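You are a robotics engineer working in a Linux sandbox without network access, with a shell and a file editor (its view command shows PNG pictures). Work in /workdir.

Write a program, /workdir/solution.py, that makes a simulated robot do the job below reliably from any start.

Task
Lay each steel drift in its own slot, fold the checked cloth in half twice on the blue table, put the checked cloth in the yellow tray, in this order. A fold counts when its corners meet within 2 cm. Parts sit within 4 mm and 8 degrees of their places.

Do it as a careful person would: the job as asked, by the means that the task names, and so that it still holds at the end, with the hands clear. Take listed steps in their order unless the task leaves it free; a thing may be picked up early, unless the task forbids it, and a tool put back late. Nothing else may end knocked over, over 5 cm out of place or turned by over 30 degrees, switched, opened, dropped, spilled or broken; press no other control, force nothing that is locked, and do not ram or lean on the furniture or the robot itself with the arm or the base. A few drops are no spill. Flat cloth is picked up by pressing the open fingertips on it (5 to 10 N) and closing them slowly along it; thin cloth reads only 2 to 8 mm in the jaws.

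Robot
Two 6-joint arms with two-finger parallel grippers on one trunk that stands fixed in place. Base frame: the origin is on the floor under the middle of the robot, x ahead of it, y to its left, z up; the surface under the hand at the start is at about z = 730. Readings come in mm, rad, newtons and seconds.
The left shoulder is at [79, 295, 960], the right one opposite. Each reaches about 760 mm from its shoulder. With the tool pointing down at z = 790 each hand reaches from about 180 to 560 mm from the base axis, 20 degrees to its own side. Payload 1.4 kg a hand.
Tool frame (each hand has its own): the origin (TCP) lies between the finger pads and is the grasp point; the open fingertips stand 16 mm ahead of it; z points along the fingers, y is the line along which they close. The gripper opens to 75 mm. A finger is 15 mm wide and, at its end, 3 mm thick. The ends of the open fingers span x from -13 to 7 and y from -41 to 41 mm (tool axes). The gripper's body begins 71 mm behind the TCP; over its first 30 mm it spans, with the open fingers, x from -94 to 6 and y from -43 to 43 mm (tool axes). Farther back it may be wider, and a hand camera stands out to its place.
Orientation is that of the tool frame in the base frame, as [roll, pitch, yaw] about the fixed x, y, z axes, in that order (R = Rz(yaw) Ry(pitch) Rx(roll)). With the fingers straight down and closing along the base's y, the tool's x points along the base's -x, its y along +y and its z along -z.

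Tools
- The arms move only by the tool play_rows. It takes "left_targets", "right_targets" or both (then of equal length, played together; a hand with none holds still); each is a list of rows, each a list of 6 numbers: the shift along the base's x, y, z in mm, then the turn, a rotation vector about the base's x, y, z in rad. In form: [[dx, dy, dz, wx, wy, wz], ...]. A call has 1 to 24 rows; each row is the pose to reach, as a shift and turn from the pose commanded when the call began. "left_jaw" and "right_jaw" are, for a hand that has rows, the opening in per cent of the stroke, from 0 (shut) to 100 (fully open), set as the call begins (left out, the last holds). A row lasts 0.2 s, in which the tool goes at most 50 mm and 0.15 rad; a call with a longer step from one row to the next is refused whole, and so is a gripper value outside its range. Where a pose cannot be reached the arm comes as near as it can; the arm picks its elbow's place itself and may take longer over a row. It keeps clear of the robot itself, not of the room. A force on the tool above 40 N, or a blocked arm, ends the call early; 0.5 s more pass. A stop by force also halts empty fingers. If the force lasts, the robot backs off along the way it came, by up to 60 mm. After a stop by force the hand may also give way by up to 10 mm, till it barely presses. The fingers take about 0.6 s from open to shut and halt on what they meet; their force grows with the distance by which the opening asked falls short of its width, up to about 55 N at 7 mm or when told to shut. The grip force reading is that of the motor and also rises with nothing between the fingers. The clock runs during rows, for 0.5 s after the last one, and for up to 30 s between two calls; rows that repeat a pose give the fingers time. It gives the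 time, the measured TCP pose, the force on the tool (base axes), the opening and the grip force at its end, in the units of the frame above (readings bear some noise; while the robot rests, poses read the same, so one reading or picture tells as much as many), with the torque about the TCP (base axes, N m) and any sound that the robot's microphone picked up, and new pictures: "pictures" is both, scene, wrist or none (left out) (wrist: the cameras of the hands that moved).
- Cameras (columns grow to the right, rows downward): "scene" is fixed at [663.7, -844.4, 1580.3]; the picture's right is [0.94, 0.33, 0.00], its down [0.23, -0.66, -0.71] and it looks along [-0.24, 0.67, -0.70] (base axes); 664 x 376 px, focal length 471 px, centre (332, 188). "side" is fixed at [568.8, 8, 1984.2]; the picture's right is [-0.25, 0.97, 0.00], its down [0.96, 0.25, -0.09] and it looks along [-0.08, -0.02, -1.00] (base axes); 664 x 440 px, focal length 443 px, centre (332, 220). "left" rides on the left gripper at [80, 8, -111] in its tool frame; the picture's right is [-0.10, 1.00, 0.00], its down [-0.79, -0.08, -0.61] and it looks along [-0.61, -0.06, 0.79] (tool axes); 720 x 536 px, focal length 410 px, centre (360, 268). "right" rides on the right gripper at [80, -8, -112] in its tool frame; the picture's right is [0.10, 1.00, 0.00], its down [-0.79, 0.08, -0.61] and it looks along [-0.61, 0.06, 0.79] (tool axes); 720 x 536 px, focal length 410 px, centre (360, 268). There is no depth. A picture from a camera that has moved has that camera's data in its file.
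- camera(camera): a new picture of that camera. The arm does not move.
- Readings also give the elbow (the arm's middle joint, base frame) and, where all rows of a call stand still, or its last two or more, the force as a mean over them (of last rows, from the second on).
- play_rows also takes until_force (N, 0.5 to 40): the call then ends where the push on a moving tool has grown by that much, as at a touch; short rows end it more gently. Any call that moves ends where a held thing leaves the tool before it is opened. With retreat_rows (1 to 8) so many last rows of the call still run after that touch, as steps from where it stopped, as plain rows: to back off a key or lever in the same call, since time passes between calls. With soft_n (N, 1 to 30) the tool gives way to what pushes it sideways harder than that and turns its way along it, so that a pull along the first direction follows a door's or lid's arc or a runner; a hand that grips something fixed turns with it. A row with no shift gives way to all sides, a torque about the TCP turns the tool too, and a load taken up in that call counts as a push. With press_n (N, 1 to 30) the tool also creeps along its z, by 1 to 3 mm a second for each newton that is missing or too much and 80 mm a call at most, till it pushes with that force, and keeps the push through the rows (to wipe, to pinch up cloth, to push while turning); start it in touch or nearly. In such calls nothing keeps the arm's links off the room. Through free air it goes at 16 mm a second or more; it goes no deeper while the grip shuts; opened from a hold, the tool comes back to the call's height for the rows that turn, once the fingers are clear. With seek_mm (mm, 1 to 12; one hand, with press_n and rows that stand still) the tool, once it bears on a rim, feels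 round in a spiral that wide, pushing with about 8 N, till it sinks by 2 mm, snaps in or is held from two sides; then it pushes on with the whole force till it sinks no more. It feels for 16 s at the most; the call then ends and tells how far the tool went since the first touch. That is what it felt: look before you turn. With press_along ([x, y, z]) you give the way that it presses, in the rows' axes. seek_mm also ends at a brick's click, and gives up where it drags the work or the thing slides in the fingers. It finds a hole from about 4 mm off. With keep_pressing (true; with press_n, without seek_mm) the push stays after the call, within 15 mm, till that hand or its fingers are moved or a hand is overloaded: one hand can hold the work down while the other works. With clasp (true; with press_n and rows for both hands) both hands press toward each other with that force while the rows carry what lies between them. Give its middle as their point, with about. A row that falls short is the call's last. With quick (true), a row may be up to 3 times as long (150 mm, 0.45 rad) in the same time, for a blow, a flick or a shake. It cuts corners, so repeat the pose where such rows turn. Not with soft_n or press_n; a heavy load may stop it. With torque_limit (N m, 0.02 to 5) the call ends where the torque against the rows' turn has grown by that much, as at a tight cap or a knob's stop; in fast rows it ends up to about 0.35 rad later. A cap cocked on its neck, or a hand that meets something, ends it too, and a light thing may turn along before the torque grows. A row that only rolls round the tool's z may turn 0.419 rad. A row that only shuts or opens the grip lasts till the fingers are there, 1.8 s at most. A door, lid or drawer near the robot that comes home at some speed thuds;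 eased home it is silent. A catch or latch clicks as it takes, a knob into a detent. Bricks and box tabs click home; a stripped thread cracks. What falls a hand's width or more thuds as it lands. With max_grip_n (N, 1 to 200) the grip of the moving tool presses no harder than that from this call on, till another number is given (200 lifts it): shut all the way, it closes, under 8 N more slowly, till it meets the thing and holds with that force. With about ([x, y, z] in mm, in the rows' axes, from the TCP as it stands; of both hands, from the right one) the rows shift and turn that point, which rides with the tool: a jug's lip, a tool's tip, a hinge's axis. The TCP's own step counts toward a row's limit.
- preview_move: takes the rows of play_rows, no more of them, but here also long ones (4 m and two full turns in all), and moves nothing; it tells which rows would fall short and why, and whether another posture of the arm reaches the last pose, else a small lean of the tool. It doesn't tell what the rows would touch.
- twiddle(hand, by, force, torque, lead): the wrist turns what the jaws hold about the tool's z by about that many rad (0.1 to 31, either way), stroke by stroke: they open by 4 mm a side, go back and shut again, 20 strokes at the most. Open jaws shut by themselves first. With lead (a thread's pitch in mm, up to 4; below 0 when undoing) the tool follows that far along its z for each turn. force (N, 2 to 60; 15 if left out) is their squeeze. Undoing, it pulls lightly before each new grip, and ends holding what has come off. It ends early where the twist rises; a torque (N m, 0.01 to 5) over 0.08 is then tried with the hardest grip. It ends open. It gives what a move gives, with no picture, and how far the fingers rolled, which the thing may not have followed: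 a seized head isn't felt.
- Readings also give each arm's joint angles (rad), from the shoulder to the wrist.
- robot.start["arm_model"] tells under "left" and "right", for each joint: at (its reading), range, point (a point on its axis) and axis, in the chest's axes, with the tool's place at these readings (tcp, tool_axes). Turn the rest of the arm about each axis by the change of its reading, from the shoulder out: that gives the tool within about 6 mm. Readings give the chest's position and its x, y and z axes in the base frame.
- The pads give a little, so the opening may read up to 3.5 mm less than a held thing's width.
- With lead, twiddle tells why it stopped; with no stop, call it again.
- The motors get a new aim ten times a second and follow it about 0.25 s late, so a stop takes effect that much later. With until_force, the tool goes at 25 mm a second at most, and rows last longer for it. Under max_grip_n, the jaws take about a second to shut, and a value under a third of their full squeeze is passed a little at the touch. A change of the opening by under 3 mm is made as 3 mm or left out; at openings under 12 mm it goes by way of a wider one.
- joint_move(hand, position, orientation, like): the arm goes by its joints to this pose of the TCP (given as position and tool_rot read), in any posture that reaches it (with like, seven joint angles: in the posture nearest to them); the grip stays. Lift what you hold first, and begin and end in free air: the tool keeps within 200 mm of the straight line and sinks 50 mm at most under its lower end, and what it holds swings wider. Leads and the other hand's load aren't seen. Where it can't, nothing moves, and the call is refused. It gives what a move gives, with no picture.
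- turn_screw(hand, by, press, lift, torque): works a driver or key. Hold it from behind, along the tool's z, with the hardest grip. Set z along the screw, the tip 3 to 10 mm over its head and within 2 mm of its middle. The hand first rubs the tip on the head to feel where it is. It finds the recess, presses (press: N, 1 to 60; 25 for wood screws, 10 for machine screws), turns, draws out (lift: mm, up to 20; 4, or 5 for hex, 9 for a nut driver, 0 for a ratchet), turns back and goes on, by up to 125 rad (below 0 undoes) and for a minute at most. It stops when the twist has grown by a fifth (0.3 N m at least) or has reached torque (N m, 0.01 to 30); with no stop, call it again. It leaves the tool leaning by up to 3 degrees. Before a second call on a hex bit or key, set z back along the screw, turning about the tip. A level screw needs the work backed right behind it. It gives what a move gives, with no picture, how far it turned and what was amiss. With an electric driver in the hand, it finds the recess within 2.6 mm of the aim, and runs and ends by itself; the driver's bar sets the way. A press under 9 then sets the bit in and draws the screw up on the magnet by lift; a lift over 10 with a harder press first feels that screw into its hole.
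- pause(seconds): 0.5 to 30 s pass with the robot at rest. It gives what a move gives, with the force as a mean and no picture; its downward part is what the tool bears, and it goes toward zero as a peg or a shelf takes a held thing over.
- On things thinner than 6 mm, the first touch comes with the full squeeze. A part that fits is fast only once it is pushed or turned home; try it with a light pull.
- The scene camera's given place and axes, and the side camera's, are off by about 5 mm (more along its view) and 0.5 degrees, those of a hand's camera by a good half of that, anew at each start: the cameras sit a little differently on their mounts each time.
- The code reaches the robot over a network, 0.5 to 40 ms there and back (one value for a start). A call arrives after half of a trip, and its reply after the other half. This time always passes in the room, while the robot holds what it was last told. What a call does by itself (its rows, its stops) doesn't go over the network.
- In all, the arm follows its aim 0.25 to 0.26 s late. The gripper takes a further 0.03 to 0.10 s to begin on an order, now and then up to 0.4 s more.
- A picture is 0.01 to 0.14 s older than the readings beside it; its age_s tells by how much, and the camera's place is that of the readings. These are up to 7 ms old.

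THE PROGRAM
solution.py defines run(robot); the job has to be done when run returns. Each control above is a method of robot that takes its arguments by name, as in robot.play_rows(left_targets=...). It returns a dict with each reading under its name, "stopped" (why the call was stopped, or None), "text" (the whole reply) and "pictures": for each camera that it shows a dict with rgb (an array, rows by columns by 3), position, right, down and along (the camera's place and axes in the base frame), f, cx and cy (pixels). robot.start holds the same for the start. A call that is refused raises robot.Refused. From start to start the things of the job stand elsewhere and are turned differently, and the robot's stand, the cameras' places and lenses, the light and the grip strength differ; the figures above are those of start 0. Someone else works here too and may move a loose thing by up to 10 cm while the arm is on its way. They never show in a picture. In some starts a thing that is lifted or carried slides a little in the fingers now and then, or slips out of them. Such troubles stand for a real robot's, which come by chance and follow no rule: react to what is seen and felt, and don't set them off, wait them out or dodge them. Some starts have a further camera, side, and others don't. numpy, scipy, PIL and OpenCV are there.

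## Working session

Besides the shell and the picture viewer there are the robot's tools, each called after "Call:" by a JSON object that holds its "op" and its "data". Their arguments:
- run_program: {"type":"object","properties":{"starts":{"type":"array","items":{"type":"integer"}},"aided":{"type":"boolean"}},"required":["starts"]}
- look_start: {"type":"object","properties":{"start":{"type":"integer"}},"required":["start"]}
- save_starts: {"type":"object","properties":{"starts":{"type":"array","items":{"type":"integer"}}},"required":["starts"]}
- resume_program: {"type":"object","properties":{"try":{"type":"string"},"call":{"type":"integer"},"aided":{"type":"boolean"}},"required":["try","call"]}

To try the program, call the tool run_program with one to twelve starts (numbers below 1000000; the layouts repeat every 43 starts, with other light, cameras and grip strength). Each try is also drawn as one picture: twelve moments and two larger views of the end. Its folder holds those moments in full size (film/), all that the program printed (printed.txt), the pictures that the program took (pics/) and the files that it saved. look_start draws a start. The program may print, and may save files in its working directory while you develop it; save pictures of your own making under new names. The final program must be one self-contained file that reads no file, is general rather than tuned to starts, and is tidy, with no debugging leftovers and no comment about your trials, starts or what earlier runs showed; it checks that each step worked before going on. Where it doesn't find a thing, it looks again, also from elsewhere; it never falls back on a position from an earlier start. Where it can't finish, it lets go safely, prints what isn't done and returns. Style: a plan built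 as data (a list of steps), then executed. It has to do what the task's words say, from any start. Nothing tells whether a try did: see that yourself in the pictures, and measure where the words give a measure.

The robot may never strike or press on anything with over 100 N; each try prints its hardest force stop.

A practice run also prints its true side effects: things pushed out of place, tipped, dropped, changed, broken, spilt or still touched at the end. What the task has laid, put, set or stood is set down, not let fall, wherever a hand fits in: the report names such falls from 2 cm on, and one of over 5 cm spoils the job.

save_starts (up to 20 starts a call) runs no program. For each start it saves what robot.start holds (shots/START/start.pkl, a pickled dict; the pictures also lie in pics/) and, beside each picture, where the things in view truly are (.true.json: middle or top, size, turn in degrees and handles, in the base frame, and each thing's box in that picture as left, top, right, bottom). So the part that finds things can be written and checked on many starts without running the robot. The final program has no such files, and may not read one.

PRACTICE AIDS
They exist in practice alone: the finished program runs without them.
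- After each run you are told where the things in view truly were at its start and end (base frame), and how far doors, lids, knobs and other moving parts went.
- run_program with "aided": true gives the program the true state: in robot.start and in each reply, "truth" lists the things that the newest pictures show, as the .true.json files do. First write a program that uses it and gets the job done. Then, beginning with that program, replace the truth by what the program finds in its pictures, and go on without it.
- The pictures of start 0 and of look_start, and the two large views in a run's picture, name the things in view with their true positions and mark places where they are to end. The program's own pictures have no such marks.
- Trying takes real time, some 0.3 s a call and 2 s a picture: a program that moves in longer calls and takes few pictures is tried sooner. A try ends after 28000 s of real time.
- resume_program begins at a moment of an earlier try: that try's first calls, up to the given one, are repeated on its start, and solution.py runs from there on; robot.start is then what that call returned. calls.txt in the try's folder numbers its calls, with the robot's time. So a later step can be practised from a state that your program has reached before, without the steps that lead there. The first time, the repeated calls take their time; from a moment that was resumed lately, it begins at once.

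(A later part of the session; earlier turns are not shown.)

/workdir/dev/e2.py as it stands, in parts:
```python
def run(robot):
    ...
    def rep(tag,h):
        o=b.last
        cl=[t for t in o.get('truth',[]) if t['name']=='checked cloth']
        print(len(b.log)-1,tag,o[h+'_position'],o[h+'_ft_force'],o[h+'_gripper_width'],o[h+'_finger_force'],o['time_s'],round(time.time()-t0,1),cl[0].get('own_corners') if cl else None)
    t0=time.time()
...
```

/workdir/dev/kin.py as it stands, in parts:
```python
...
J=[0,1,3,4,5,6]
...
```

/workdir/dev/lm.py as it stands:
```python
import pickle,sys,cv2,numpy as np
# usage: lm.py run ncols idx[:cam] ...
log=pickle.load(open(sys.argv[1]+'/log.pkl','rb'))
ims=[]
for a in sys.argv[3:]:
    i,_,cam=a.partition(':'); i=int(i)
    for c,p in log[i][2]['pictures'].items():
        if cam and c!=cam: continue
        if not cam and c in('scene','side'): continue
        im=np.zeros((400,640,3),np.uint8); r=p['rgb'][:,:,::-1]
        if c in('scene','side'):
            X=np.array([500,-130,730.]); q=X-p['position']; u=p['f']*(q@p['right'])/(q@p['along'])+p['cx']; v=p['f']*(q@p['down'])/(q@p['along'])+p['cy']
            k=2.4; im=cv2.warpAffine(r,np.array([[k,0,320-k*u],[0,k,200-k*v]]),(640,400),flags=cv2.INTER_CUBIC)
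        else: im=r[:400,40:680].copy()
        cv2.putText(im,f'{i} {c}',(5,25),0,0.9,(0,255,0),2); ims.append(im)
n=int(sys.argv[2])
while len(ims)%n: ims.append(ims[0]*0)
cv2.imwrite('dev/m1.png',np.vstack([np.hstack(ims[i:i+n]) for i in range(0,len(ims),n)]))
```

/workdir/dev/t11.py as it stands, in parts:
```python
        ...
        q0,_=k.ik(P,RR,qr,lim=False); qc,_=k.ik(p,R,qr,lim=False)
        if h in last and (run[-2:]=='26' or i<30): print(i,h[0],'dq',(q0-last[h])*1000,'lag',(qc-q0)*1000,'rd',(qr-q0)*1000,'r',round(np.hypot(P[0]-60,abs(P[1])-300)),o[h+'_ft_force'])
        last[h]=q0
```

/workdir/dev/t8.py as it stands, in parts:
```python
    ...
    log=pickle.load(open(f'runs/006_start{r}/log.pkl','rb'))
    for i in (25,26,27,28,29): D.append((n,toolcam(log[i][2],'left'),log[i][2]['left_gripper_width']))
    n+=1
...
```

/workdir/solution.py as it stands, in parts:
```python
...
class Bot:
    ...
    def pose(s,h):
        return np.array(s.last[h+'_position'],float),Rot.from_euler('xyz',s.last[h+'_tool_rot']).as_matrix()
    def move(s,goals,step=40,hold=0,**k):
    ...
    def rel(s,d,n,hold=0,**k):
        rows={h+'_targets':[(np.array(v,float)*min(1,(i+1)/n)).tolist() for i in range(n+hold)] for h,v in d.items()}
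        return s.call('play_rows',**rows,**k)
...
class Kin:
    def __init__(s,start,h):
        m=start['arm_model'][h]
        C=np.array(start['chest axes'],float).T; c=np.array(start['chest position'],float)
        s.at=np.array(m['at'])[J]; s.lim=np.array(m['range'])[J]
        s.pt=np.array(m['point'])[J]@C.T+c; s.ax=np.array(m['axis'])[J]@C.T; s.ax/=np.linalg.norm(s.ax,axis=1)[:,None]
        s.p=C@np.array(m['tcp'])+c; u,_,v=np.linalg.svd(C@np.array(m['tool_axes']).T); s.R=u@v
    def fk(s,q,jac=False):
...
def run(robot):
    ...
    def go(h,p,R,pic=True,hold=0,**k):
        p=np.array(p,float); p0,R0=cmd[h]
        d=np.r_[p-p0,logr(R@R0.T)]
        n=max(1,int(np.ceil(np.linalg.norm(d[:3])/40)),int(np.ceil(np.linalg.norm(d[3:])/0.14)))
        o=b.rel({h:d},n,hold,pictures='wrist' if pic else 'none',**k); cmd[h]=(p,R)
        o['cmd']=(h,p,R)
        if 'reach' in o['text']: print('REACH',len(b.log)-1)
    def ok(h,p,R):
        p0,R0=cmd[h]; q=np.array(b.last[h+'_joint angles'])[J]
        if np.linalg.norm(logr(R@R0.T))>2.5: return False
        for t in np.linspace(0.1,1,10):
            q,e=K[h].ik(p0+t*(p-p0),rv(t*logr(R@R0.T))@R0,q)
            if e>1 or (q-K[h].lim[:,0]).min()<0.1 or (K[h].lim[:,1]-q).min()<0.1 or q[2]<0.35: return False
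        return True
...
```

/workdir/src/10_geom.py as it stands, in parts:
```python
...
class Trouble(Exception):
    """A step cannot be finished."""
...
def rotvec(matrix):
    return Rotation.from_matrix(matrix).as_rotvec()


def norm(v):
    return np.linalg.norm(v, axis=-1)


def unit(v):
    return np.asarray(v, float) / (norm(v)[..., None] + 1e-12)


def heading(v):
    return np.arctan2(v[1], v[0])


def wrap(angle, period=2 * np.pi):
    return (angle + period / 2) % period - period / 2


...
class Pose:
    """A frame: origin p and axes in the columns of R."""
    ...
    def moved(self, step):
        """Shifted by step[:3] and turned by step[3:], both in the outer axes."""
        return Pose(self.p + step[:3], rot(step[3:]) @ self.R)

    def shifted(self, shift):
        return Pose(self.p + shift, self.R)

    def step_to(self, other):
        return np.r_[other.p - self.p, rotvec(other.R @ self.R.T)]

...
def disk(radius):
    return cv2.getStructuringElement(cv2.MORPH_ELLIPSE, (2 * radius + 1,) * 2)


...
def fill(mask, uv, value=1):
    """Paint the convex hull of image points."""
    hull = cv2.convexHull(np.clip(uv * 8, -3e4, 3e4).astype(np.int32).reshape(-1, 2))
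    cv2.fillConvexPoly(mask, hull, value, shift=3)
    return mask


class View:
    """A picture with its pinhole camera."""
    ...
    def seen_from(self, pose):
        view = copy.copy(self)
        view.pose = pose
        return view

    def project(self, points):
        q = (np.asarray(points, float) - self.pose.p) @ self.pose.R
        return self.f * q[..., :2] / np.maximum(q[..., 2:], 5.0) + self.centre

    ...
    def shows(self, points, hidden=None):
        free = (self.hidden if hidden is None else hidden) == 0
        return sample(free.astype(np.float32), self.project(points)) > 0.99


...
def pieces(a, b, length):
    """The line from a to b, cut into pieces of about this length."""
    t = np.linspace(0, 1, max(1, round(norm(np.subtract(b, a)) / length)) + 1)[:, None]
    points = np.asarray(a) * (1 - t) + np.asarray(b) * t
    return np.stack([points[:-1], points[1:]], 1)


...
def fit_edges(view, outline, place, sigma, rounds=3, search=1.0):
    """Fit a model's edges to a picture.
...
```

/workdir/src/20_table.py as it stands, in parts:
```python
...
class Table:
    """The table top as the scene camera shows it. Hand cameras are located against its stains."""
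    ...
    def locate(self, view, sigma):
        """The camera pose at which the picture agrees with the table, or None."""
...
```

```bash
cd /workdir; cat > src/30_arm.py <<'E'


# ---------------------------------------------------------------- the arms

STROKE = 75.0
TIP = np.array([0.0, 0.0, 16.0])
FINGER = np.array([[-49.3, 1.89, -34.87], [-5.2, -0.4, 15.4], [5.42, 0.43, 15.76], [6.21, 2.39, 15.83],
                   [6.49, 7.14, -11.96], [7.23, 23.52, -52.97], [4.9, 23.6, -61.3]])
JOINTS = [0, 1, 3, 4, 5, 6]
JOINT_PLAY = np.array([0.003, 0.011, 0.006, 0.004, 0.004, 0.004])


def hand_pose(p, yaw=0.0, tilt=0.0):
    """Fingers down, closing across the heading yaw, their tips swung along it by tilt."""
    return Pose(p, rot(UP * yaw) @ rot([0, -tilt, 0]) @ np.diag([-1.0, 1.0, -1.0]))


def tips_at(p, yaw=0.0, tilt=0.0):
    pose = hand_pose(p, yaw, tilt)
    return pose.shifted(-pose.R @ TIP)


def finger(side, opening):
    return (FINGER + [0, opening / 2, 0]) * [1, side, 1]


def cross_matrix(v):
    return np.array([[0, -v[2], v[1]], [v[2], 0, -v[0]], [-v[1], v[0], 0]])


class Arm:
    """One arm. Its poses are true ones, in the table's frame: the readings are corrected
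    by a model of the joints' errors that is learnt from the hand camera's pictures."""

    def __init__(self, name, start):
        self.name, self.side = name, 1 if name == "left" else -1
        model = start["arm_model"][name]
        chest = Pose(start["chest position"], np.array(start["chest axes"]).T)
        self.rest, self.limits = np.array(model["at"])[JOINTS], np.array(model["range"])[JOINTS].T
        self.points, self.axes = chest(model["point"])[JOINTS], unit(np.array(model["axis"])[JOINTS] @ chest.R.T)
        u, _, vt = np.linalg.svd(np.array(model["tool_axes"]).T)
        self.tool = chest * Pose(model["tcp"], u @ vt)
        self.fixes, self.finger_fits = [], []
        self.learn()
        self.take(start)
        self.aim = self.read
        self.drawn_mount = self.mount = self.read.inv() * View(start["pictures"][name]).pose

    def take(self, reply):
        self.read = Pose(reply[self.name + "_position"],
                         Rotation.from_euler("xyz", reply[self.name + "_tool_rot"]).as_matrix())
        self.q = self.solve(self.read, np.array(reply[self.name + "_joint angles"])[JOINTS])[0]
        self.opening = reply[self.name + "_gripper_width"]
        self.force = np.array(reply[self.name + "_ft_force"])

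    def forward(self, q):
        """The tool's pose as it would be read, and its Jacobian."""
        link, points, axes = Pose(np.zeros(3), np.eye(3)), [], []
        for point, axis, angle in zip(self.points, self.axes, q - self.rest):
            points.append(link(point))
            axes.append(link.R @ axis)
            turn = rot(axis * angle)
            link = link * Pose(point - turn @ point, turn)
        tool = link * self.tool
        return tool, np.vstack([np.cross(axes, tool.p - points).T, np.transpose(axes)])

    def solve(self, pose, q, correct=False):
        scale = np.array([1, 1, 1, 200, 200, 200])
        for _ in range(25):
            tool, jac = self.forward(q)
            miss = (tool.moved(self.error(q)) if correct else tool).step_to(pose) * scale
            if norm(miss) < 0.03:
                break
            jac = jac * scale[:, None]
            step = np.linalg.solve(jac.T @ jac + 30 * np.eye(6), jac.T @ miss)
            q = q + step * min(1, 0.5 / abs(step).max())
            q[2] = max(q[2], 0.1)
        return q, norm(miss)

    def joints_for(self, pose, bend=0.3):
        """Joint readings that truly give this pose, or None if it is out of reach."""
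        swing = heading(pose.p - self.points[0])
        twist = wrap(swing - heading(pose.R[:, 1]) + np.pi / 2)
        q, miss = self.solve(pose, np.array([swing, 0.7, 1.3, 1.1, np.pi / 2, twist]), True)
        inside = (q > self.limits[0] + 0.05).all() and (q < self.limits[1] - 0.05).all()
        return q if miss < 1 and inside and q[2] > bend else None

    def error_terms(self, q):
        """Unit causes of error: those that hold everywhere, and those near this posture only."""
        tool, jac = self.forward(q)
        frame = np.eye(6)
        frame[:3, 3:] = -cross_matrix(tool.p - [500, 0, TABLE])
        growth = np.r_[tool.p - [500, 0, TABLE], 0, 0, 0][:, None]
        return np.hstack([0.04 * jac, 0.04 * jac * jac[2] / 500, frame * [12, 12, 3, 0.006, 0.006, 0.012],
                          0.01 * growth, np.kron(np.diag([2, 0.006]), tool.R)]), 0.003 * jac

    @staticmethod
    def nearness(a, b):
        return np.exp(-((a[:, None] - b[None]) ** 2).sum(2) / 0.6)

    def learn(self):
        """Fit the errors to the pictures so far, as a Gaussian process."""
        fixes = self.fixes[:8] + self.fixes[8:][-24:]
        self.known = np.array([q for q, _, _ in fixes]).reshape(-1, 6)
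        self.wide, self.near = np.zeros((0, 25)), np.zeros((0, 6))
        errors, noise = np.zeros((len(fixes), 6)), np.zeros((6 * len(fixes),) * 2)
        for i, (q, camera, covariance) in enumerate(fixes):
            wide, near = self.error_terms(q)
            self.wide, self.near = np.vstack([self.wide, wide]), np.vstack([self.near, near])
            tool = camera * self.mount.inv()
            errors[i] = self.forward(q)[0].step_to(tool)
            lever = np.eye(6)
            lever[:3, 3:] = -cross_matrix(tool.p - camera.p)
            noise[6 * i:6 * i + 6, 6 * i:6 * i + 6] = (4 * lever @ covariance @ lever.T
                                                       + np.diag([0.4] * 3 + [0.0015] * 3) ** 2)
        local = np.kron(self.nearness(self.known, self.known), np.ones((6, 6))) * (self.near @ self.near.T)
        self.weights = np.linalg.solve(self.wide @ self.wide.T + local + noise, errors.ravel())

    def error(self, q):
        wide, near = self.error_terms(q)
        local = np.repeat(self.nearness(q[None], self.known)[0], 6) * self.weights
        return wide @ (self.wide.T @ self.weights) + near @ (self.near.T @ local)

    @property
    def pose(self):
        return self.read.moved(self.error(self.q))

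    def view(self, picture):
        """This hand's picture, with the gripper marked as hidden."""
        view = View(picture).seen_from(self.mount)
        for side in (-1, 1):
            fill(view.hidden, view.project(np.vstack([finger(side, self.opening),
                                                      [[-45, side * (self.opening / 2 + 30), -62]]])))
        fill(view.hidden, view.project([[x, y, z] for x, z in ((7, -66), (-60, -45), (7, -100))
                                        for y in (-75, 75)]))
        view.hidden = cv2.dilate(view.hidden, disk(4))
        return view.seen_from(self.pose * self.mount)

    def find_mount(self, view):
        """Find how the camera sits on the hand, from the outline of the open fingers."""
        edges, polarity = [], []
        for side in (-1, 1):
            corners = finger(side, self.opening)
            for a, b, count in zip(corners, corners[1:], (4, 1, 1, 3, 4)):
                edges += list(pieces(a, b, norm(b - a) / count))
                polarity += [-side] * count
        edges = np.array(edges)
        step, _, _, found = fit_edges(view, lambda x: (edges, np.array(polarity)),
                                      lambda x, e: view.seen_from(self.drawn_mount.moved(x)).project(e),
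                                      [2.5] * 3 + [0.005] * 3)
        if np.percentile(found, 25) > 0.4:
            self.finger_fits.append(step)
            self.mount = self.drawn_mount.moved(np.median(self.finger_fits, axis=0))


class Rig:
    """The robot: moves its arms in true coordinates and takes located pictures."""

    def __init__(self, robot):
        self.robot = robot
        self.left, self.right = self.arms = [Arm(name, robot.start) for name in ("left", "right")]
        self.table = None

    def play(self, paths, jaw=None, **options):
        """Play poses (as read) for each arm. Returns why the call stopped, or None."""
        count = max(len(path) for path in paths.values())
        for first in range(0, count, 24):
            rows = {}
            for arm, path in paths.items():
                part = [path[min(i, len(path) - 1)] for i in range(first, min(count, first + 24))]
                rows[arm.name + "_targets"] = [arm.aim.step_to(pose).tolist() for pose in part]
                arm.aim = part[-1]
                if jaw is not None:
                    rows[arm.name + "_jaw"] = float(np.clip(100 * jaw / STROKE, 0, 100))
            reply = self.robot.play_rows(**rows, **options)
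            for arm in self.arms:
                arm.take(reply)
            if reply["stopped"] or "out of reach" in reply["text"]:
                for arm in paths:
                    arm.aim = arm.read
            if reply["stopped"]:
                return reply["stopped"]
        return None

    def move(self, goals, pace=35.0, hold=0, **options):
        """Take each arm through its list of true poses, all in step, at pace mm a row."""
        stops = {}
        for arm, poses in goals.items():
            joints = [arm.joints_for(pose, 0.15) for pose in poses]
            if any(q is None for q in joints):
                raise Trouble(f"a pose is out of the {arm.name} arm's reach")
            stops[arm] = [arm.solve(arm.aim, arm.q)[0]]
            lag = stops[arm][0] - arm.q
            for before, q in zip([arm.q] + joints, joints):
                way = np.sign(q - before)
                keep = (abs(q - before) < 0.0015) | ((abs(q - before) < 0.05) & (lag * way > JOINT_PLAY))
                lag = np.where(keep, lag, way * JOINT_PLAY)
                stops[arm].append(q + lag)
        paths = {arm: [] for arm in goals}
        for leg in range(len(stops[arm]) - 1):
            def between(arm, t):
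                return arm.forward(stops[arm][leg] * (1 - t) + stops[arm][leg + 1] * t)[0]

            count = 1
            for arm in goals:
                poses = [between(arm, t) for t in np.linspace(0, 1, 5)]
                steps = np.array([a.step_to(b) for a, b in zip(poses, poses[1:])])
                count = max(count, 4 * norm(steps[:, :3]).max() / pace, 4 * norm(steps[:, 3:]).max() / 0.13)
            for arm in goals:
                paths[arm] += [between(arm, t) for t in np.linspace(0, 1, int(np.ceil(count)) + 1)[1:]]
        return self.play({arm: path + path[-1:] * hold for arm, path in paths.items()}, **options)

    def settle(self, goals, within=1.0, tries=3):
        """Work against the joints' friction till each arm is at its goal."""
        for _ in range(tries):
            misses = {arm: arm.pose.step_to(goal) for arm, goal in goals.items()}
            off = {arm: [goals[arm]] for arm, miss in misses.items()
                   if norm(miss[:3]) > within or norm(miss[3:]) > 0.01 * within}
            if not off:
                return
            self.move(off, hold=1)

    def stay(self, arms, rows, **options):
        return self.play({arm: [arm.aim] * rows for arm in arms}, **options)

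    def park(self, *arms):
        self.move({arm: [hand_pose([250, arm.side * 340, 930])] for arm in arms})

    def scene(self):
        view = View(self.robot.camera(camera="scene")["pictures"]["scene"])
        return view.seen_from(self.table.eye) if self.table else view

    def look(self, arm):
        """A picture of this hand's camera, located against the table where that shows."""
        reply = self.robot.camera(camera=arm.name)
        arm.take(reply)
        view = arm.view(reply["pictures"][arm.name])
        if arm.opening > 70 and len(arm.finger_fits) < 5:
            arm.find_mount(view)
            view = arm.view(reply["pictures"][arm.name])
        return self.place(arm, arm.q, view)

    def place(self, arm, q, view):
        rough = len(arm.fixes) < 3
        fix = self.table.locate(view, [30] * 3 + [0.08] * 3 if rough else [6] * 3 + [0.02] * 3)
        if rough and fix and fix.agreement < 0.9:
            fix = self.table.locate(view.seen_from(fix.pose), [30] * 3 + [0.08] * 3)
        view.fix = fix if fix and fix.agreement > 0.82 else None
        if view.fix:
            arm.fixes.append((q, fix.pose, fix.covariance))
            arm.learn()
            view.pose = arm.forward(q)[0].moved(arm.error(q)) * arm.mount
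        return view
E
cat > src/40_survey.py <<'E'


# ---------------------------------------------------------------- getting to know the arms

def calibrate(rig):
    """Map the table, then let both hands look at it from several sides to learn their true poses."""
    rig.park(*rig.arms)
    scene = rig.scene()
    table = rig.table = Table(scene)
    near, middle = table.near_corner[0], table.far_corner[1] - TABLE_SIZE[1] / 2
    looks = {rig.left: [(500, 250, 900, 0.0, 0.2), (near + 90, middle + 230, 880, 0.0, 0.0),
                        (near + 170, middle + 400, 880, -0.9, 0.0), (near + 190, middle + 130, 880, 0.9, 0.0),
                        (560, 200, 820, -0.3, 0.4)],
             rig.right: [(500, -250, 900, 0.0, 0.2), (400, 0, 880, 0.9, 0.0), (380, -230, 860, 1.8, 0.0),
                         (560, -130, 820, 0.3, 0.4)]}
    taken = []
    for arm, places in looks.items():
        for *p, yaw, tilt in places:
            pose = hand_pose(p, yaw, tilt)
            if arm.joints_for(pose) is not None:
                rig.move({arm: [pose]}, hold=1, jaw=STROKE)
                taken.append((arm, arm.q, rig.look(arm)))
        rig.park(arm)
    for _ in range(3):
        tilt = sum((view.fix.scene_tilt for _, _, view in taken if view.fix), np.eye(2, 3) / 0.01 ** 2)
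        scene.pose = scene.pose.moved(np.r_[0, 0, 0, 2 * np.linalg.solve(tilt[:, :2], tilt[:, 2]), 0])
        rig.table = Table(scene)
        for arm in rig.arms:
            arm.fixes = []
        for arm, q, view in sorted(taken, key=lambda look: look[2].fix is None):
            if not view.fix and arm.fixes:
                view.pose = arm.forward(q)[0].moved(arm.error(q)) * arm.mount
            rig.place(arm, q, view)
    for arm in rig.arms:
        if len(arm.fixes) < 2:
            raise Trouble(f"the {arm.name} hand's camera cannot find the table")
    return [view for arm, _, view in taken if arm is rig.left]
E
cat > dev/rec.py <<'E'


import pickle, time
np.set_printoptions(suppress=True, precision=2, linewidth=200)
class Rec:
    def __init__(s, robot):
        s.r = robot; s.start = robot.start; s.Refused = robot.Refused; s.log = [('start', {}, robot.start)]; s.truth = {}; s.note(robot.start)
    def note(s, o):
        for t in o.get('truth') or []: s.truth[t['name']] = t
        s.last = o
    def __getattr__(s, name):
        def f(**k):
            o = getattr(s.r, name)(**k); s.log.append((name, k, o)); s.note(o)
            if o.get('stopped'): print('  STOP', len(s.log) - 1, o['stopped'])
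            if 'out of reach' in o['text']: print('  REACH', len(s.log) - 1)
            return o
        return f
    def save(s): pickle.dump(s.log, open('log.pkl', 'wb'))
    @property
    def n(s): return len(s.log) - 1
DEG = np.array([1, 1, 1, 57.3, 57.3, 57.3])
E
cat > dev/e4.py <<'E'
def run(robot):
    R = Rec(robot)
    try: go(R)
    finally: R.save()
def go(R):
    rig = Rig(R); t0 = time.time()
    calibrate(rig)
    for a in rig.arms: print(a.name, len(a.fixes), np.array(a.finger_fits) * DEG, a.error(a.q) * DEG)
    print('calibrated', R.n, time.time() - t0)
    def corners():
        rig.scene(); return np.array(R.truth['checked cloth']['own_corners'])
    def rep(tag, a):
        print(R.n, tag, 'tip', a.pose(TIP), 'R', rotvec(a.pose.R @ P.R.T) * 57.3, 'F', a.force, 'w', a.opening, 'g', R.last[a.name + '_finger_force'], 't', R.last['time_s'], round(time.time() - t0))
    for a, u, v, yaw, w, F, G in ((rig.right, 280, 50, 0, 75, 8, 40), (rig.left, 280, 265, 0, 75, 8, 7), (rig.right, 50, 130, 0, 75, 12, 40)):
        C = corners(); print(C.ravel()); o = C[1]; ex = unit(C[2] - C[1]); ey = unit(C[0] - C[1])
        p = o + u * ex + v * ey; yaw += heading(ex)
        tilt = next(t for t in np.arange(0, .9, .05) if a.joints_for(tips_at(at(p, 780), yaw, t), .5) is not None); print('tilt', tilt)
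        P = tips_at(at(p, 738), yaw, tilt)
        rig.move({a: [P.shifted(UP * 70), P.shifted(UP * 30)]}, jaw=w, hold=1); rep('above', a)
        pr = a.pose; vw = rig.look(a); print('   fix', vw.fix and vw.fix.agreement, pr.step_to(a.pose) * DEG)
        rig.move({a: [P]}, hold=1); rig.settle({a: P}, 1.5); rep('near', a)
        rig.stay([a], 10, press_n=F, press_along=[0, 0, -1], pictures='wrist'); rep('press', a); print(R.last['text'][-200:])
        rig.stay([a], 12, press_n=F, press_along=[0, 0, -1], jaw=0, max_grip_n=G, pictures='both'); rep('shut', a); print(R.last['text'][-200:])
        rig.stay([a], 4, jaw=0, max_grip_n=200); rep('hard', a)
        a.aim = a.read
        rig.move({a: [P.shifted([-20, 0, 70])]}, pictures='both'); rep('lift', a)
        rig.move({a: [P]}); rig.stay([a], 3, jaw=75, pictures='wrist'); rig.move({a: [P.shifted(UP * 80)]}); rig.park(a)
    print(corners().ravel())
E
cat src/[1-4]*.py dev/rec.py dev/e4.py > solution.py; python3 - <<'E'
import pickle
exec(open('/workdir/solution.py').read())
o=pickle.load(open('/workdir/shots/0/start.pkl','rb'))
ims=[]
for n in('left','right'):
    a=Arm(n,o); print(a.q,a.limits,a.points[0]); 
    for p,y,t in (([500,250*a.side,900],0,.2),([250,340*a.side,930],0,0),([400,0,800],1,0),([400,0,800],-1,0)): print(a.joints_for(hand_pose(p,y,t)))
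    t0=time.time(); a.joints_for(hand_pose(p,y,t)); print(time.time()-t0)
    v=a.view(o['pictures'][n]); a.find_mount(v); print(a.finger_fits); v=a.view(o['pictures'][n]); im=v.rgb.copy(); im[v.hidden>0,1]+=60; ims.append(im)
log=pickle.load(open('/workdir/runs/006_start6/log.pkl','rb')); a=Arm('left',log[0][2]); a.find_mount(a.view(log[25][2]['pictures']['left']))
for i in (27,29):
    a.take(log[i][2]); v=a.view(log[i][2]['pictures']['left']); im=v.rgb.copy(); im[v.hidden>0,1]+=60; ims.append(im)
cv2.imwrite('/workdir/dev/m1.png',np.vstack([np.hstack(ims[:2]),np.hstack(ims[2:])])[:,:,::-1])
E
```

```text
[0.26 0.21 1.71 1.23 1.58 0.26] [[-2.58 -1.54  0.03 -1.54  0.03 -2.06]
 [ 3.02  2.06  3.05  1.54  3.11  2.06]] [ 59.92 299.98 919.1 ]
[0.11 0.68 1.21 1.05 1.59 0.11]
[-0.17 -0.11  2.13  1.12  1.57 -0.17]
[0.63 0.84 1.37 0.94 1.57 1.63]
[ 0.75  1.05  0.97  1.13  1.57 -0.25]
0.0068209171295166016
[array([-0.36,  1.22,  0.41, -0.  , -0.  , -0.  ])]
[0.78 0.32 1.56 1.26 1.58 0.78] [[-2.58 -1.54  0.03 -1.54  0.03 -2.06]
 [ 3.02  2.06  3.05  1.54  3.11  2.06]] [  59.68 -300.02  919.1 ]
[0.11 0.69 1.21 1.05 1.59 0.11]
[-0.17 -0.11  2.13  1.12  1.57 -0.17]
[ 0.75  1.05  0.96  1.13  1.57 -0.25]
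[0.63 0.84 1.37 0.94 1.57 1.63]
0.0020706653594970703
[array([-6.28, -3.77,  8.38,  0.  , -0.  , -0.  ])]
```

View /workdir/dev/m1.png

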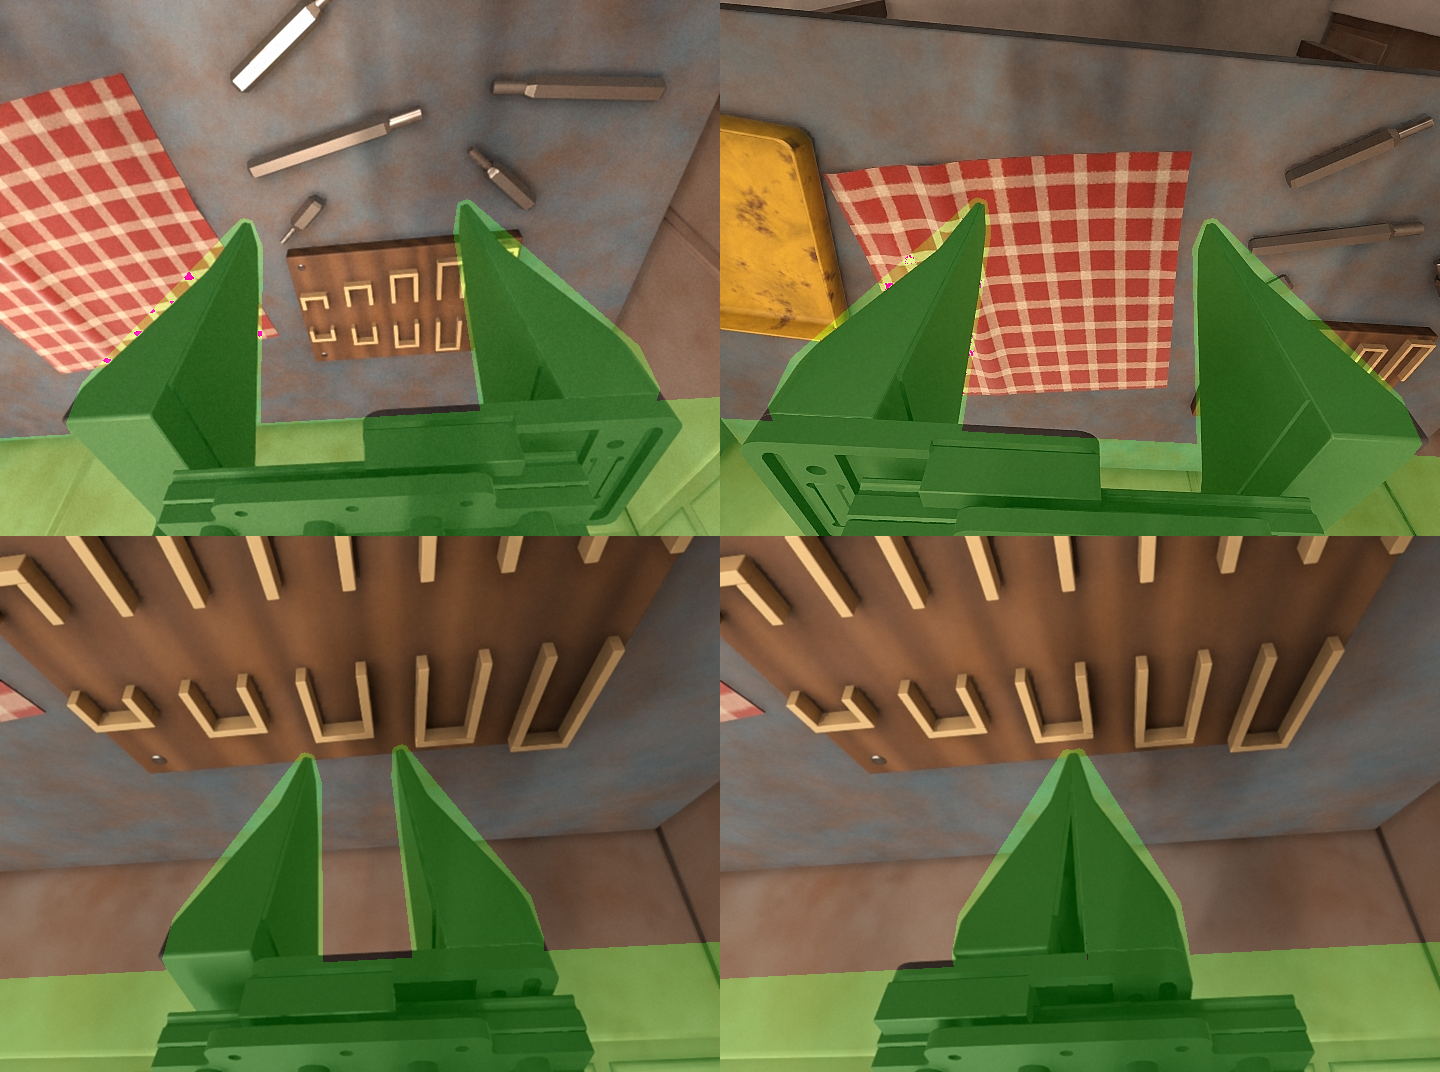

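```bash
cd /workdir; python3 - <<'E'
s=open('src/30_arm.py').read()
s=s.replace("((7, -66), (-60, -45), (7, -100))","((7, -66), (-60, -37), (7, -100))")
s=s.replace('''        step, _, _, found = fit_edges(view, lambda x: (edges, np.array(polarity)),
                                      lambda x, e: view.seen_from(self.drawn_mount.moved(x)).project(e),
                                      [2.5] * 3 + [0.005] * 3)
''','''
        def mount(x):
            return self.drawn_mount * Pose(x[:3], rot(x[3:]))

        step, _, _, found = fit_edges(view, lambda x: (edges, np.array(polarity)),
                                      lambda x, e: view.seen_from(mount(x)).project(e),
                                      [2.5, 2.5, 6] + [0.005] * 3)
''')
s=s.replace("self.drawn_mount.moved(np.median(self.finger_fits, axis=0))","mount(np.median(self.finger_fits, axis=0))")
open('src/30_arm.py','w').write(s)
E
cat src/[1-4]*.py dev/rec.py dev/e4.py > solution.py
```

```text
(no output)
```

Call:
{"op": "run_program", "data": {"starts": [0], "aided": true}}

```text
start 0: the program crashed; ended at 5 s after 4 calls; force stops 0; side effects: none; picture: runs/007_start0/film.png
truly, at the start (base frame, mm): long drift middle [384.0, 187.0, 738.0], turned 103.0 degrees; medium drift middle [362.0, 377.0, 738.0], turned -97.0 degrees; short drift middle [303.0, 168.0, 738.0], turned 123.0 degrees; stubby drift middle [432.0, 330.0, 738.0], turned -136.0 degrees; tiny drift middle [458.0, 145.0, 738.0], turned -45.0 degrees; checked cloth middle [493.0, -95.0, 731.0], its own corners [[316.0, 38.0, 731.0], [361.0, -270.0, 731.0], [673.0, -228.0, 731.0], [628.0, 84.0, 731.0]], 100% lying open; blue table top [545.0, -15.0, 730.0], turned -90.0 degrees; yellow tray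 top [422.0, -390.0, 734.0], turned -96.0 degrees; yellow tray middle [422.0, -390.0, 745.0], turned -96.0 degrees
truly, at the end (base frame, mm): long drift middle [384.0, 187.0, 738.0], turned 103.0 degrees; medium drift middle [362.0, 377.0, 738.0], turned -97.0 degrees; short drift middle [303.0, 168.0, 738.0], turned 123.0 degrees; stubby drift middle [432.0, 330.0, 738.0], turned -136.0 degrees; tiny drift middle [458.0, 145.0, 738.0], turned -45.0 degrees; checked cloth middle [493.0, -95.0, 731.0], its own corners [[316.0, 38.0, 731.0], [361.0, -270.0, 731.0], [673.0, -228.0, 731.0], [628.0, 84.0, 731.0]], 100% lying open; blue table top [545.0, -15.0, 730.0], turned -90.0 degrees; yellow tray top [422.0, -390.0, 734.0], turned -96.0 degrees; yellow tray middle [422.0, -390.0, 745.0], turned -96.0 degrees
Traceback (most recent call last):
  File "solution.py", line 666, in run
    try: go(R)
         ~~^^^
  File "solution.py", line 670, in go
    calibrate(rig)
    ~~~~~~~~~^^^^^
  File "solution.py", line 627, in calibrate
    taken.append((arm, arm.q, rig.look(arm)))
                              ~~~~~~~~^^^^^
  File "solution.py", line 588, in look
    arm.take(reply)
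    ~~~~~~~~^^^^^^^
  File "solution.py", line 398, in take
    self.read = Pose(reply[self.name + "_position"],
                     ~~~~~^^^^^^^^^^^^^^^^^^^^^^^^^
KeyError: 'left_position'
```

```bash
cd /workdir; python3 - <<'E'
s=open('src/30_arm.py').read()
s=s.replace('''        reply = self.robot.camera(camera=arm.name)
        arm.take(reply)
        view = arm.view(reply["pictures"][arm.name])
''','''        self.stay([arm], 1, pictures="wrist")
        view = arm.view(self.pictures[arm.name])
''')
s=s.replace('''            view = arm.view(reply["pictures"][arm.name])''','''            view = arm.view(self.pictures[arm.name])''')
s=s.replace('''            for arm in self.arms:
                arm.take(reply)
''','''            self.pictures = reply["pictures"]
            for arm in self.arms:
                arm.take(reply)
''')
s=s.replace("        self.table = None\n","        self.table, self.pictures = None, {}\n")
open('src/30_arm.py','w').write(s)
E
sed -i 's/hold=1, jaw=STROKE/jaw=STROKE/' src/40_survey.py
cat src/[1-4]*.py dev/rec.py dev/e4.py > solution.py
```

```text
(no output)
```

Call:
{"op": "run_program", "data": {"starts": [0], "aided": true}}

```text
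start 0: the program ran to its end; ended at 128 s after 68 calls; force stops 0; side effects: none; picture: runs/008_start0/film.png
truly, at the start (base frame, mm): long drift middle [384.0, 187.0, 738.0], turned 103.0 degrees; medium drift middle [362.0, 377.0, 738.0], turned -97.0 degrees; short drift middle [303.0, 168.0, 738.0], turned 123.0 degrees; stubby drift middle [432.0, 330.0, 738.0], turned -136.0 degrees; tiny drift middle [458.0, 145.0, 738.0], turned -45.0 degrees; checked cloth middle [493.0, -95.0, 731.0], its own corners [[316.0, 38.0, 731.0], [361.0, -270.0, 731.0], [673.0, -228.0, 731.0], [628.0, 84.0, 731.0]], 100% lying open; blue table top [545.0, -15.0, 730.0], turned -90.0 degrees; yellow tray top [422.0, -390.0, 734.0], turned -96.0 degrees; yellow tray middle [422.0, -390.0, 745.0], turned -96.0 degrees
truly, at the end (base frame, mm): long drift middle [384.0, 187.0, 738.0], turned 103.0 degrees; medium drift middle [362.0, 377.0, 738.0], turned -97.0 degrees; short drift middle [303.0, 168.0, 738.0], turned 123.0 degrees; stubby drift middle [432.0, 330.0, 738.0], turned -136.0 degrees; tiny drift middle [458.0, 145.0, 738.0], turned -45.0 degrees; checked cloth middle [522.0, -98.0, 731.0], its own corners [[401.0, 90.0, 731.0], [337.0, -221.0, 731.0], [645.0, -280.0, 738.0], [699.0, 29.0, 731.0]], 100% lying open; blue table top [545.0, -15.0, 730.0], turned -90.0 degrees; yellow tray top [422.0, -390.0, 734.0], turned -96.0 degrees; yellow tray middle [422.0, -390.0, 745.0], turned -96.0 degrees
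 [-4.6 -0.9  8.2] w 2.8 g 37.7 t 63.2 89
33 lift tip [ 579.74 -188.31  753.92] R [-0.96  6.8   0.23] F [-1.2  0.1 -1. ] w 2.8 g 37.1 t 64.4 93
[ 336.   52.  731.  361. -267.  731.  660. -235.  736.  653.   68.  731.]
tilt 0.65
39 above tip [615.73  28.19 764.68] R [ 0.07  0.27 -0.05] F [-4.1  2.9  0. ] w 75.0 g 0.1 t 76.7 114
   fix 0.9595824 [-0.26  1.54 -0.74  0.15  0.19  0.07]
44 near tip [620.56  25.48 745.22] R [-0.11 -0.26 -0.34] F [ 4.1 -2.3 -1. ] w 75.0 g 0.0 t 82.1 123
45 press tip [627.94  22.22 735.96] R [-0.91 -2.05 -0.24] F [-4.   2.5  3.1] w 75.0 g 0.2 t 84.7 128
_elbow: [61.1, -300.3, 1223.0]
left joints allow a turn about the tool's z of: [0.349, -1.396]
chest position: [-0.2, 0.0, 960.0]
chest axes: [[1.0, 0.0, 0.0001], [0.0, 1.0, 0.0], [-0.0001, 0.0, 1.0]]
46 shut tip [648.45  12.31 734.33] R [-3.09 -7.04 -0.13] F [-1.8  0.4  6.1] w 0.0 g 1.1 t 92.4 150
_elbow: [59.9, -300.2, 1222.9]
left joints allow a turn about the tool's z of: [0.175, -1.396]
chest position: [-0.3, 0.0, 960.0]
chest axes: [[1.0, 0.0, 0.0002], [0.0, 1.0, 0.0], [-0.0002, 0.0, 1.0]]
47 hard tip [648.55  12.33 734.43] R [-3.09 -7.05 -0.01] F [-2.2  1.9  8.1] w 0.0 g 0.8 t 93.8 153
48 lift tip [567.46  41.3  747.23] R [ 3.23  7.19 -0.44] F [ 2.3 -0.6 -0.6] w 0.0 g 0.1 t 95.0 157
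[ 384.   65.  731.  344. -251.  731.  657. -282.  736.  681.   30.  731.]
tilt 0.0
54 above tip [ 380.44 -125.44  730.38] R [1.75 6.47 0.54] F [0.8 0.5 6.9] w 75.0 g 0.1 t 105.8 174
   fix None [-0.  -0.1  0.   0.  -0.  -0. ]
59 near tip [ 409.91 -116.75  739.77] R [3.24 0.45 0.03] F [ 2.4  0.6 -1.8] w 75.0 g 0.1 t 110.7 185
60 press tip [ 416.8  -113.37  731.47] R [ 3.84 -1.07  0.1 ] F [-1.6 -1.   9. ] w 75.0 g 0.1 t 113.2 190
lbow: [259.9, -211.0, 1133.9]
right joints allow a turn about the tool's z of: [1.571, -2.618]
chest position: [-0.3, 0.0, 960.0]
chest axes: [[1.0, 0.0, 0.0001], [0.0, 1.0, 0.0], [-0.0001, 0.0, 1.0]]
61 shut tip [ 417.25 -115.74  728.86] R [ 3.52 -0.83 -0.2 ] F [-1.6 -1.4 12.8] w 0.6 g 0.3 t 118.2 204
lbow: [262.0, -211.0, 1132.0]
right joints allow a turn about the tool's z of: [1.571, -2.618]
chest position: [-0.4, 0.0, 960.0]
chest axes: [[1.0, 0.0, 0.0002], [0.0, 1.0, 0.0], [-0.0002, 0.0, 1.0]]
62 hard tip [ 417.25 -115.74  728.86] R [ 3.52 -0.83 -0.2 ] F [-0.3 -0.9 12.5] w 0.6 g 0.1 t 119.5 207
63 lift tip [ 386.35 -126.98  780.7 ] R [-0.14  0.38  0.33] F [-1.3 -0.5  0.7] w 0.6 g 0.1 t 120.7 210
[ 401.   90.  731.  337. -221.  731.  645. -280.  738.  699.   29.  731.]
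```

```bash
cd /workdir; head -30 runs/008_start0/printed.txt; python3 dev/lm.py runs/008_start0 3 31 32 32:scene 33 33:scene 45 46 46:scene 48:scene
```

```text
left 5 [[ 1.15 -0.08  0.58 -0.26  0.23 -0.15]
 [ 0.99 -0.12  0.43 -0.32  0.31 -0.12]
 [ 1.17 -0.07  0.51 -0.24  0.24 -0.09]
 [ 1.5  -0.09  0.56 -0.32  0.12 -0.07]
 [ 1.32 -0.08  0.54 -0.26  0.18 -0.1 ]] [ 4.13 -0.59 -2.97  0.56 -3.   -0.78]
right 4 [[-4.45 -0.48 10.27 -0.1  -0.02 -0.22]
 [-4.52 -0.51 10.26 -0.13  0.01 -0.21]
 [-3.74 -0.99 10.23 -0.28 -0.29 -0.26]
 [-4.47 -0.51 10.28 -0.1  -0.02 -0.22]] [ 3.09  1.17 -0.83  1.03  0.33 -1.07]
calibrated 22 48.00850248336792
[ 316.   38.  731.  361. -270.  731.  673. -228.  731.  628.   84.  731.]
tilt 0.4
24 above tip [ 631.45 -182.65  767.15] R [ 0.22  0.02 -0.15] F [1.  0.9 0.5] w 75.0 g 0.1 t 49.0 55
   fix 0.9755697 [ 0.2  -0.83  0.08  0.07  0.02  0.01]
29 near tip [ 630.5  -183.27  734.95] R [ 0.17 -0.21 -0.06] F [-2.9 -1.2  0.3] w 75.0 g 0.1 t 53.7 64
30 press tip [ 642.45 -179.86  733.63] R [ 0.63 -2.99  0.1 ] F [-1.9  0.7  3. ] w 75.0 g 0.0 t 56.3 70

right_elbow: [326.1, -241.1, 1038.9]
right joints allow a turn about the tool's z of: [1.92, -2.094]
chest position: [-0.2, 0.0, 960.0]
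chest axes: [[1.0, 0.0, 0.0], [0.0, 1.0, 0.0], [0.0, 0.0, 1.0]]
31 shut tip [ 661.56 -176.63  732.29] R [ 1.18 -7.02  0.33] F [-3.4 -1.1  8.9] w 2.8 g 37.0 t 61.9 85
elbow: [326.9, -241.0, 1032.1]
right joints allow a turn about the tool's z of: [1.92, -2.094]
chest position: [-0.4, 0.0, 960.0]
chest axes: [[1.0, 0.0, 0.0002], [0.0, 1.0, 0.0], [-0.0002, 0.0, 1.0]]
32 hard tip [ 661.66 -176.64  732.29] R [ 1.18 -7.02  0.33] F [-4.6 -0.9  8.2] w 2.8 g 37.7 t 63.2 89
33 lift tip [ 579.74 -188.31  753.92] R [-0.96  6.8   0.23] F [-1.2  0.1 -1. ] w 2.8 g 37.1 t 64.4 93
[ 336.   52.  731.  361. -267.  731.  660. -235.  736.  653.   68.  731.]
tilt 0.65
```

View /workdir/dev/m1.png

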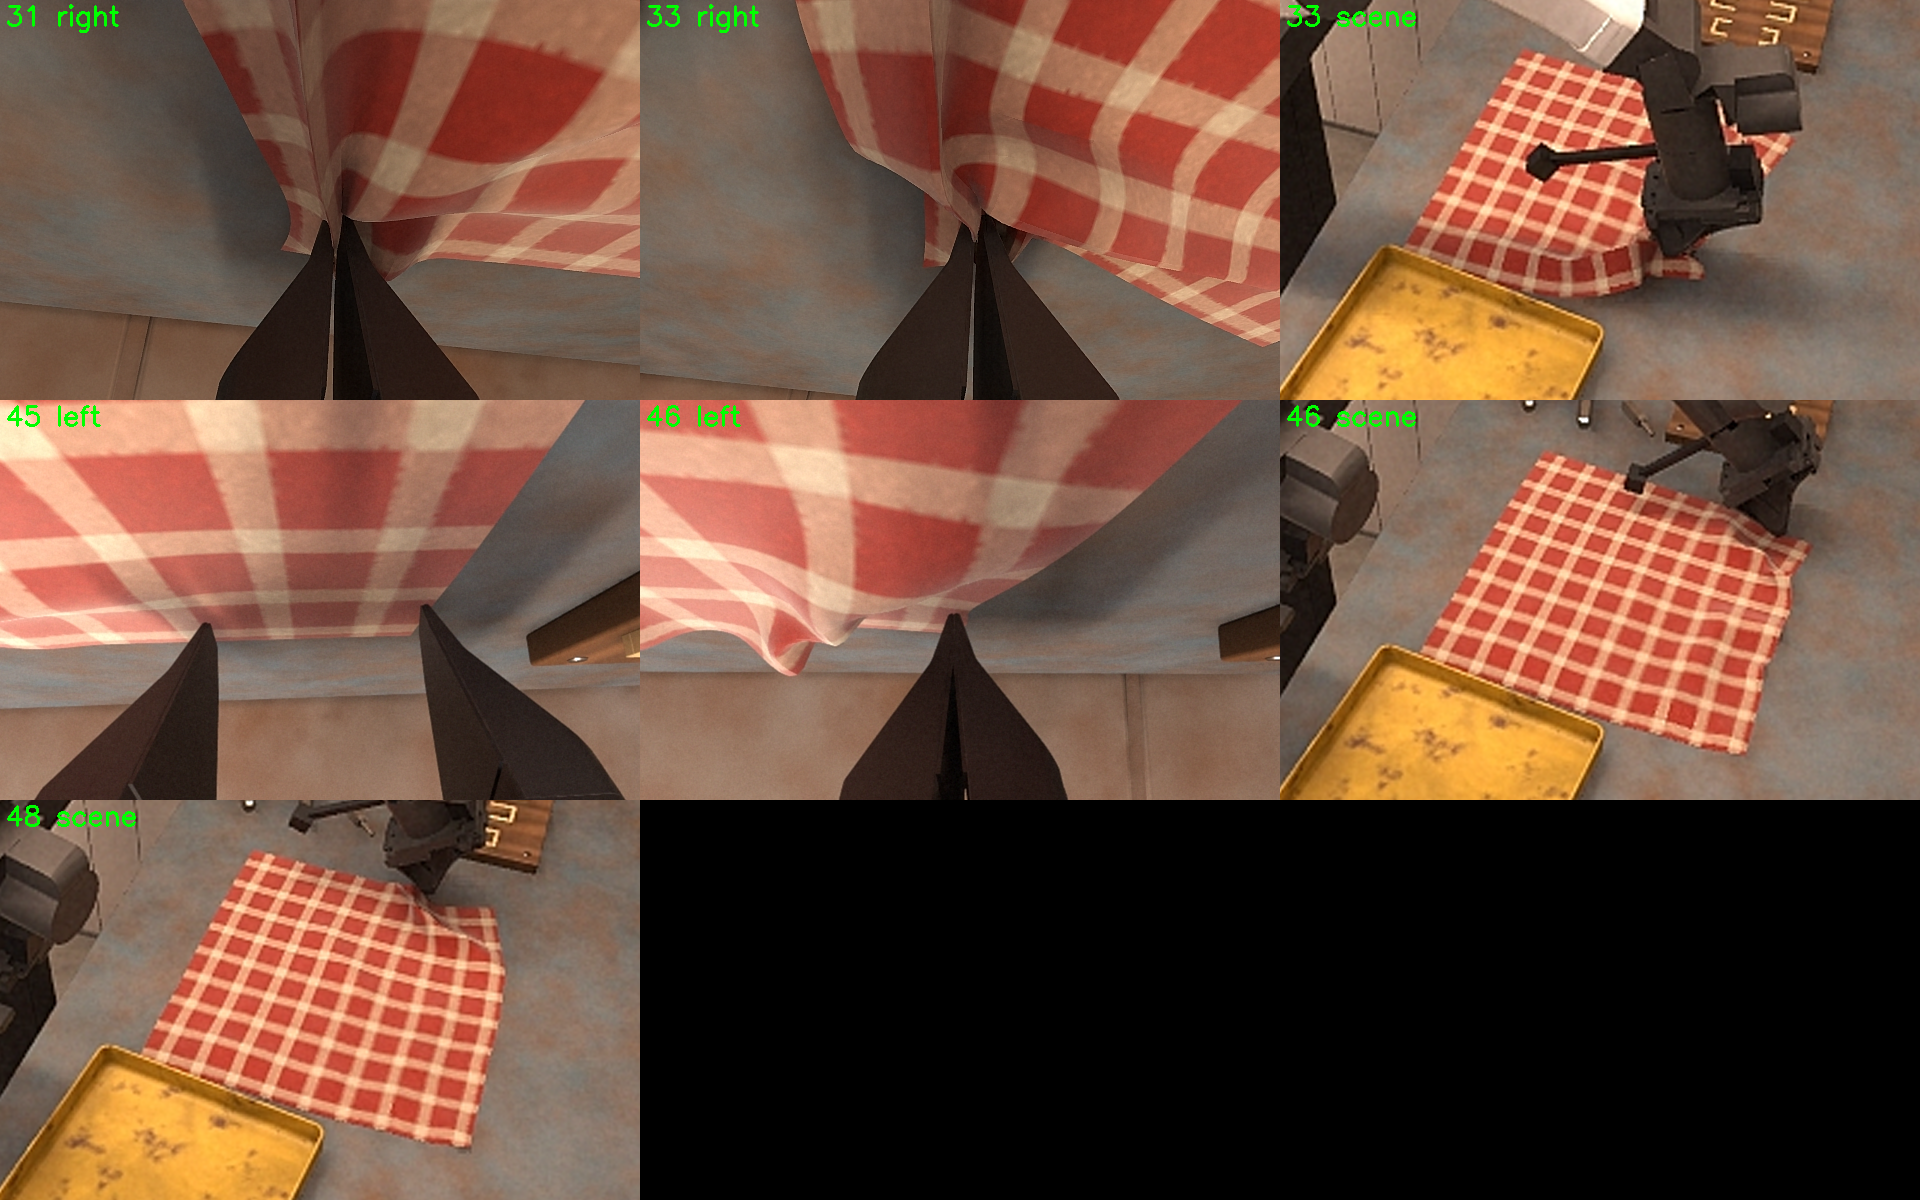

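```bash
cd /workdir; cat > dev/t15.py <<'E'
import pickle,glob
for f in sorted(glob.glob('src/[1-3]*.py')): exec(open(f).read())
np.set_printoptions(suppress=True,precision=2,linewidth=200)
for run in ('runs/006_start26','runs/006_start6','runs/006_start1'):
  log=pickle.load(open(run+'/log.pkl','rb'))
  for h in ('left','right'):
    a=Arm(h,log[0][2]); L=[];T=[]
    for n,k,o in log:
        if 'cmd' not in o or o['cmd'][0]!=h: continue
        a.take(o); qc,_=a.solve(Pose(*o['cmd'][1:]),a.q); J=a.forward(a.q)[1]
        L.append(qc-a.q); T.append(-J.T@np.r_[np.array(o[h+'_mean force'])/1000,o[h+'_wrist_torque']])
    L=np.array(L);T=np.array(T)
    print(run,h,np.array([np.polyfit(L[:,i],T[:,i],1)[0] for i in range(6)]),np.array([np.corrcoef(L[:,i],T[:,i])[0,1] for i in range(6)]),T.std(0))
log=pickle.load(open('runs/008_start0/log.pkl','rb'))
for h,i0,i1,i2 in (('right',29,32,33),('left',44,47,48)):
    a=Arm(h,log[0][2]); a.take(log[i2][2]); d=np.array(log[i2][1][h+'_targets'][-1]); cmd=a.read.moved(-d)
    a.take(log[i0][2]); print(a.read.step_to(cmd))
    a.take(log[i1][2]); o=log[i1][2]; qc,_=a.solve(cmd,a.q); J=a.forward(a.q)[1]; T=-J.T@np.r_[np.array(o[h+'_mean force'])/1000,o[h+'_wrist_torque']]
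    print((qc-a.q)*1000,T,T/(qc-a.q),o[h+'_mean force'],o[h+'_wrist_torque'])
E
python3 dev/t15.py
```

```text
Traceback (most recent call last):
  File "/workdir/dev/t15.py", line 11, in <module>
    L.append(qc-a.q); T.append(-J.T@np.r_[np.array(o[h+'_mean force'])/1000,o[h+'_wrist_torque']])
                                                   ~^^^^^^^^^^^^^^^^^
KeyError: 'left_mean force'
```

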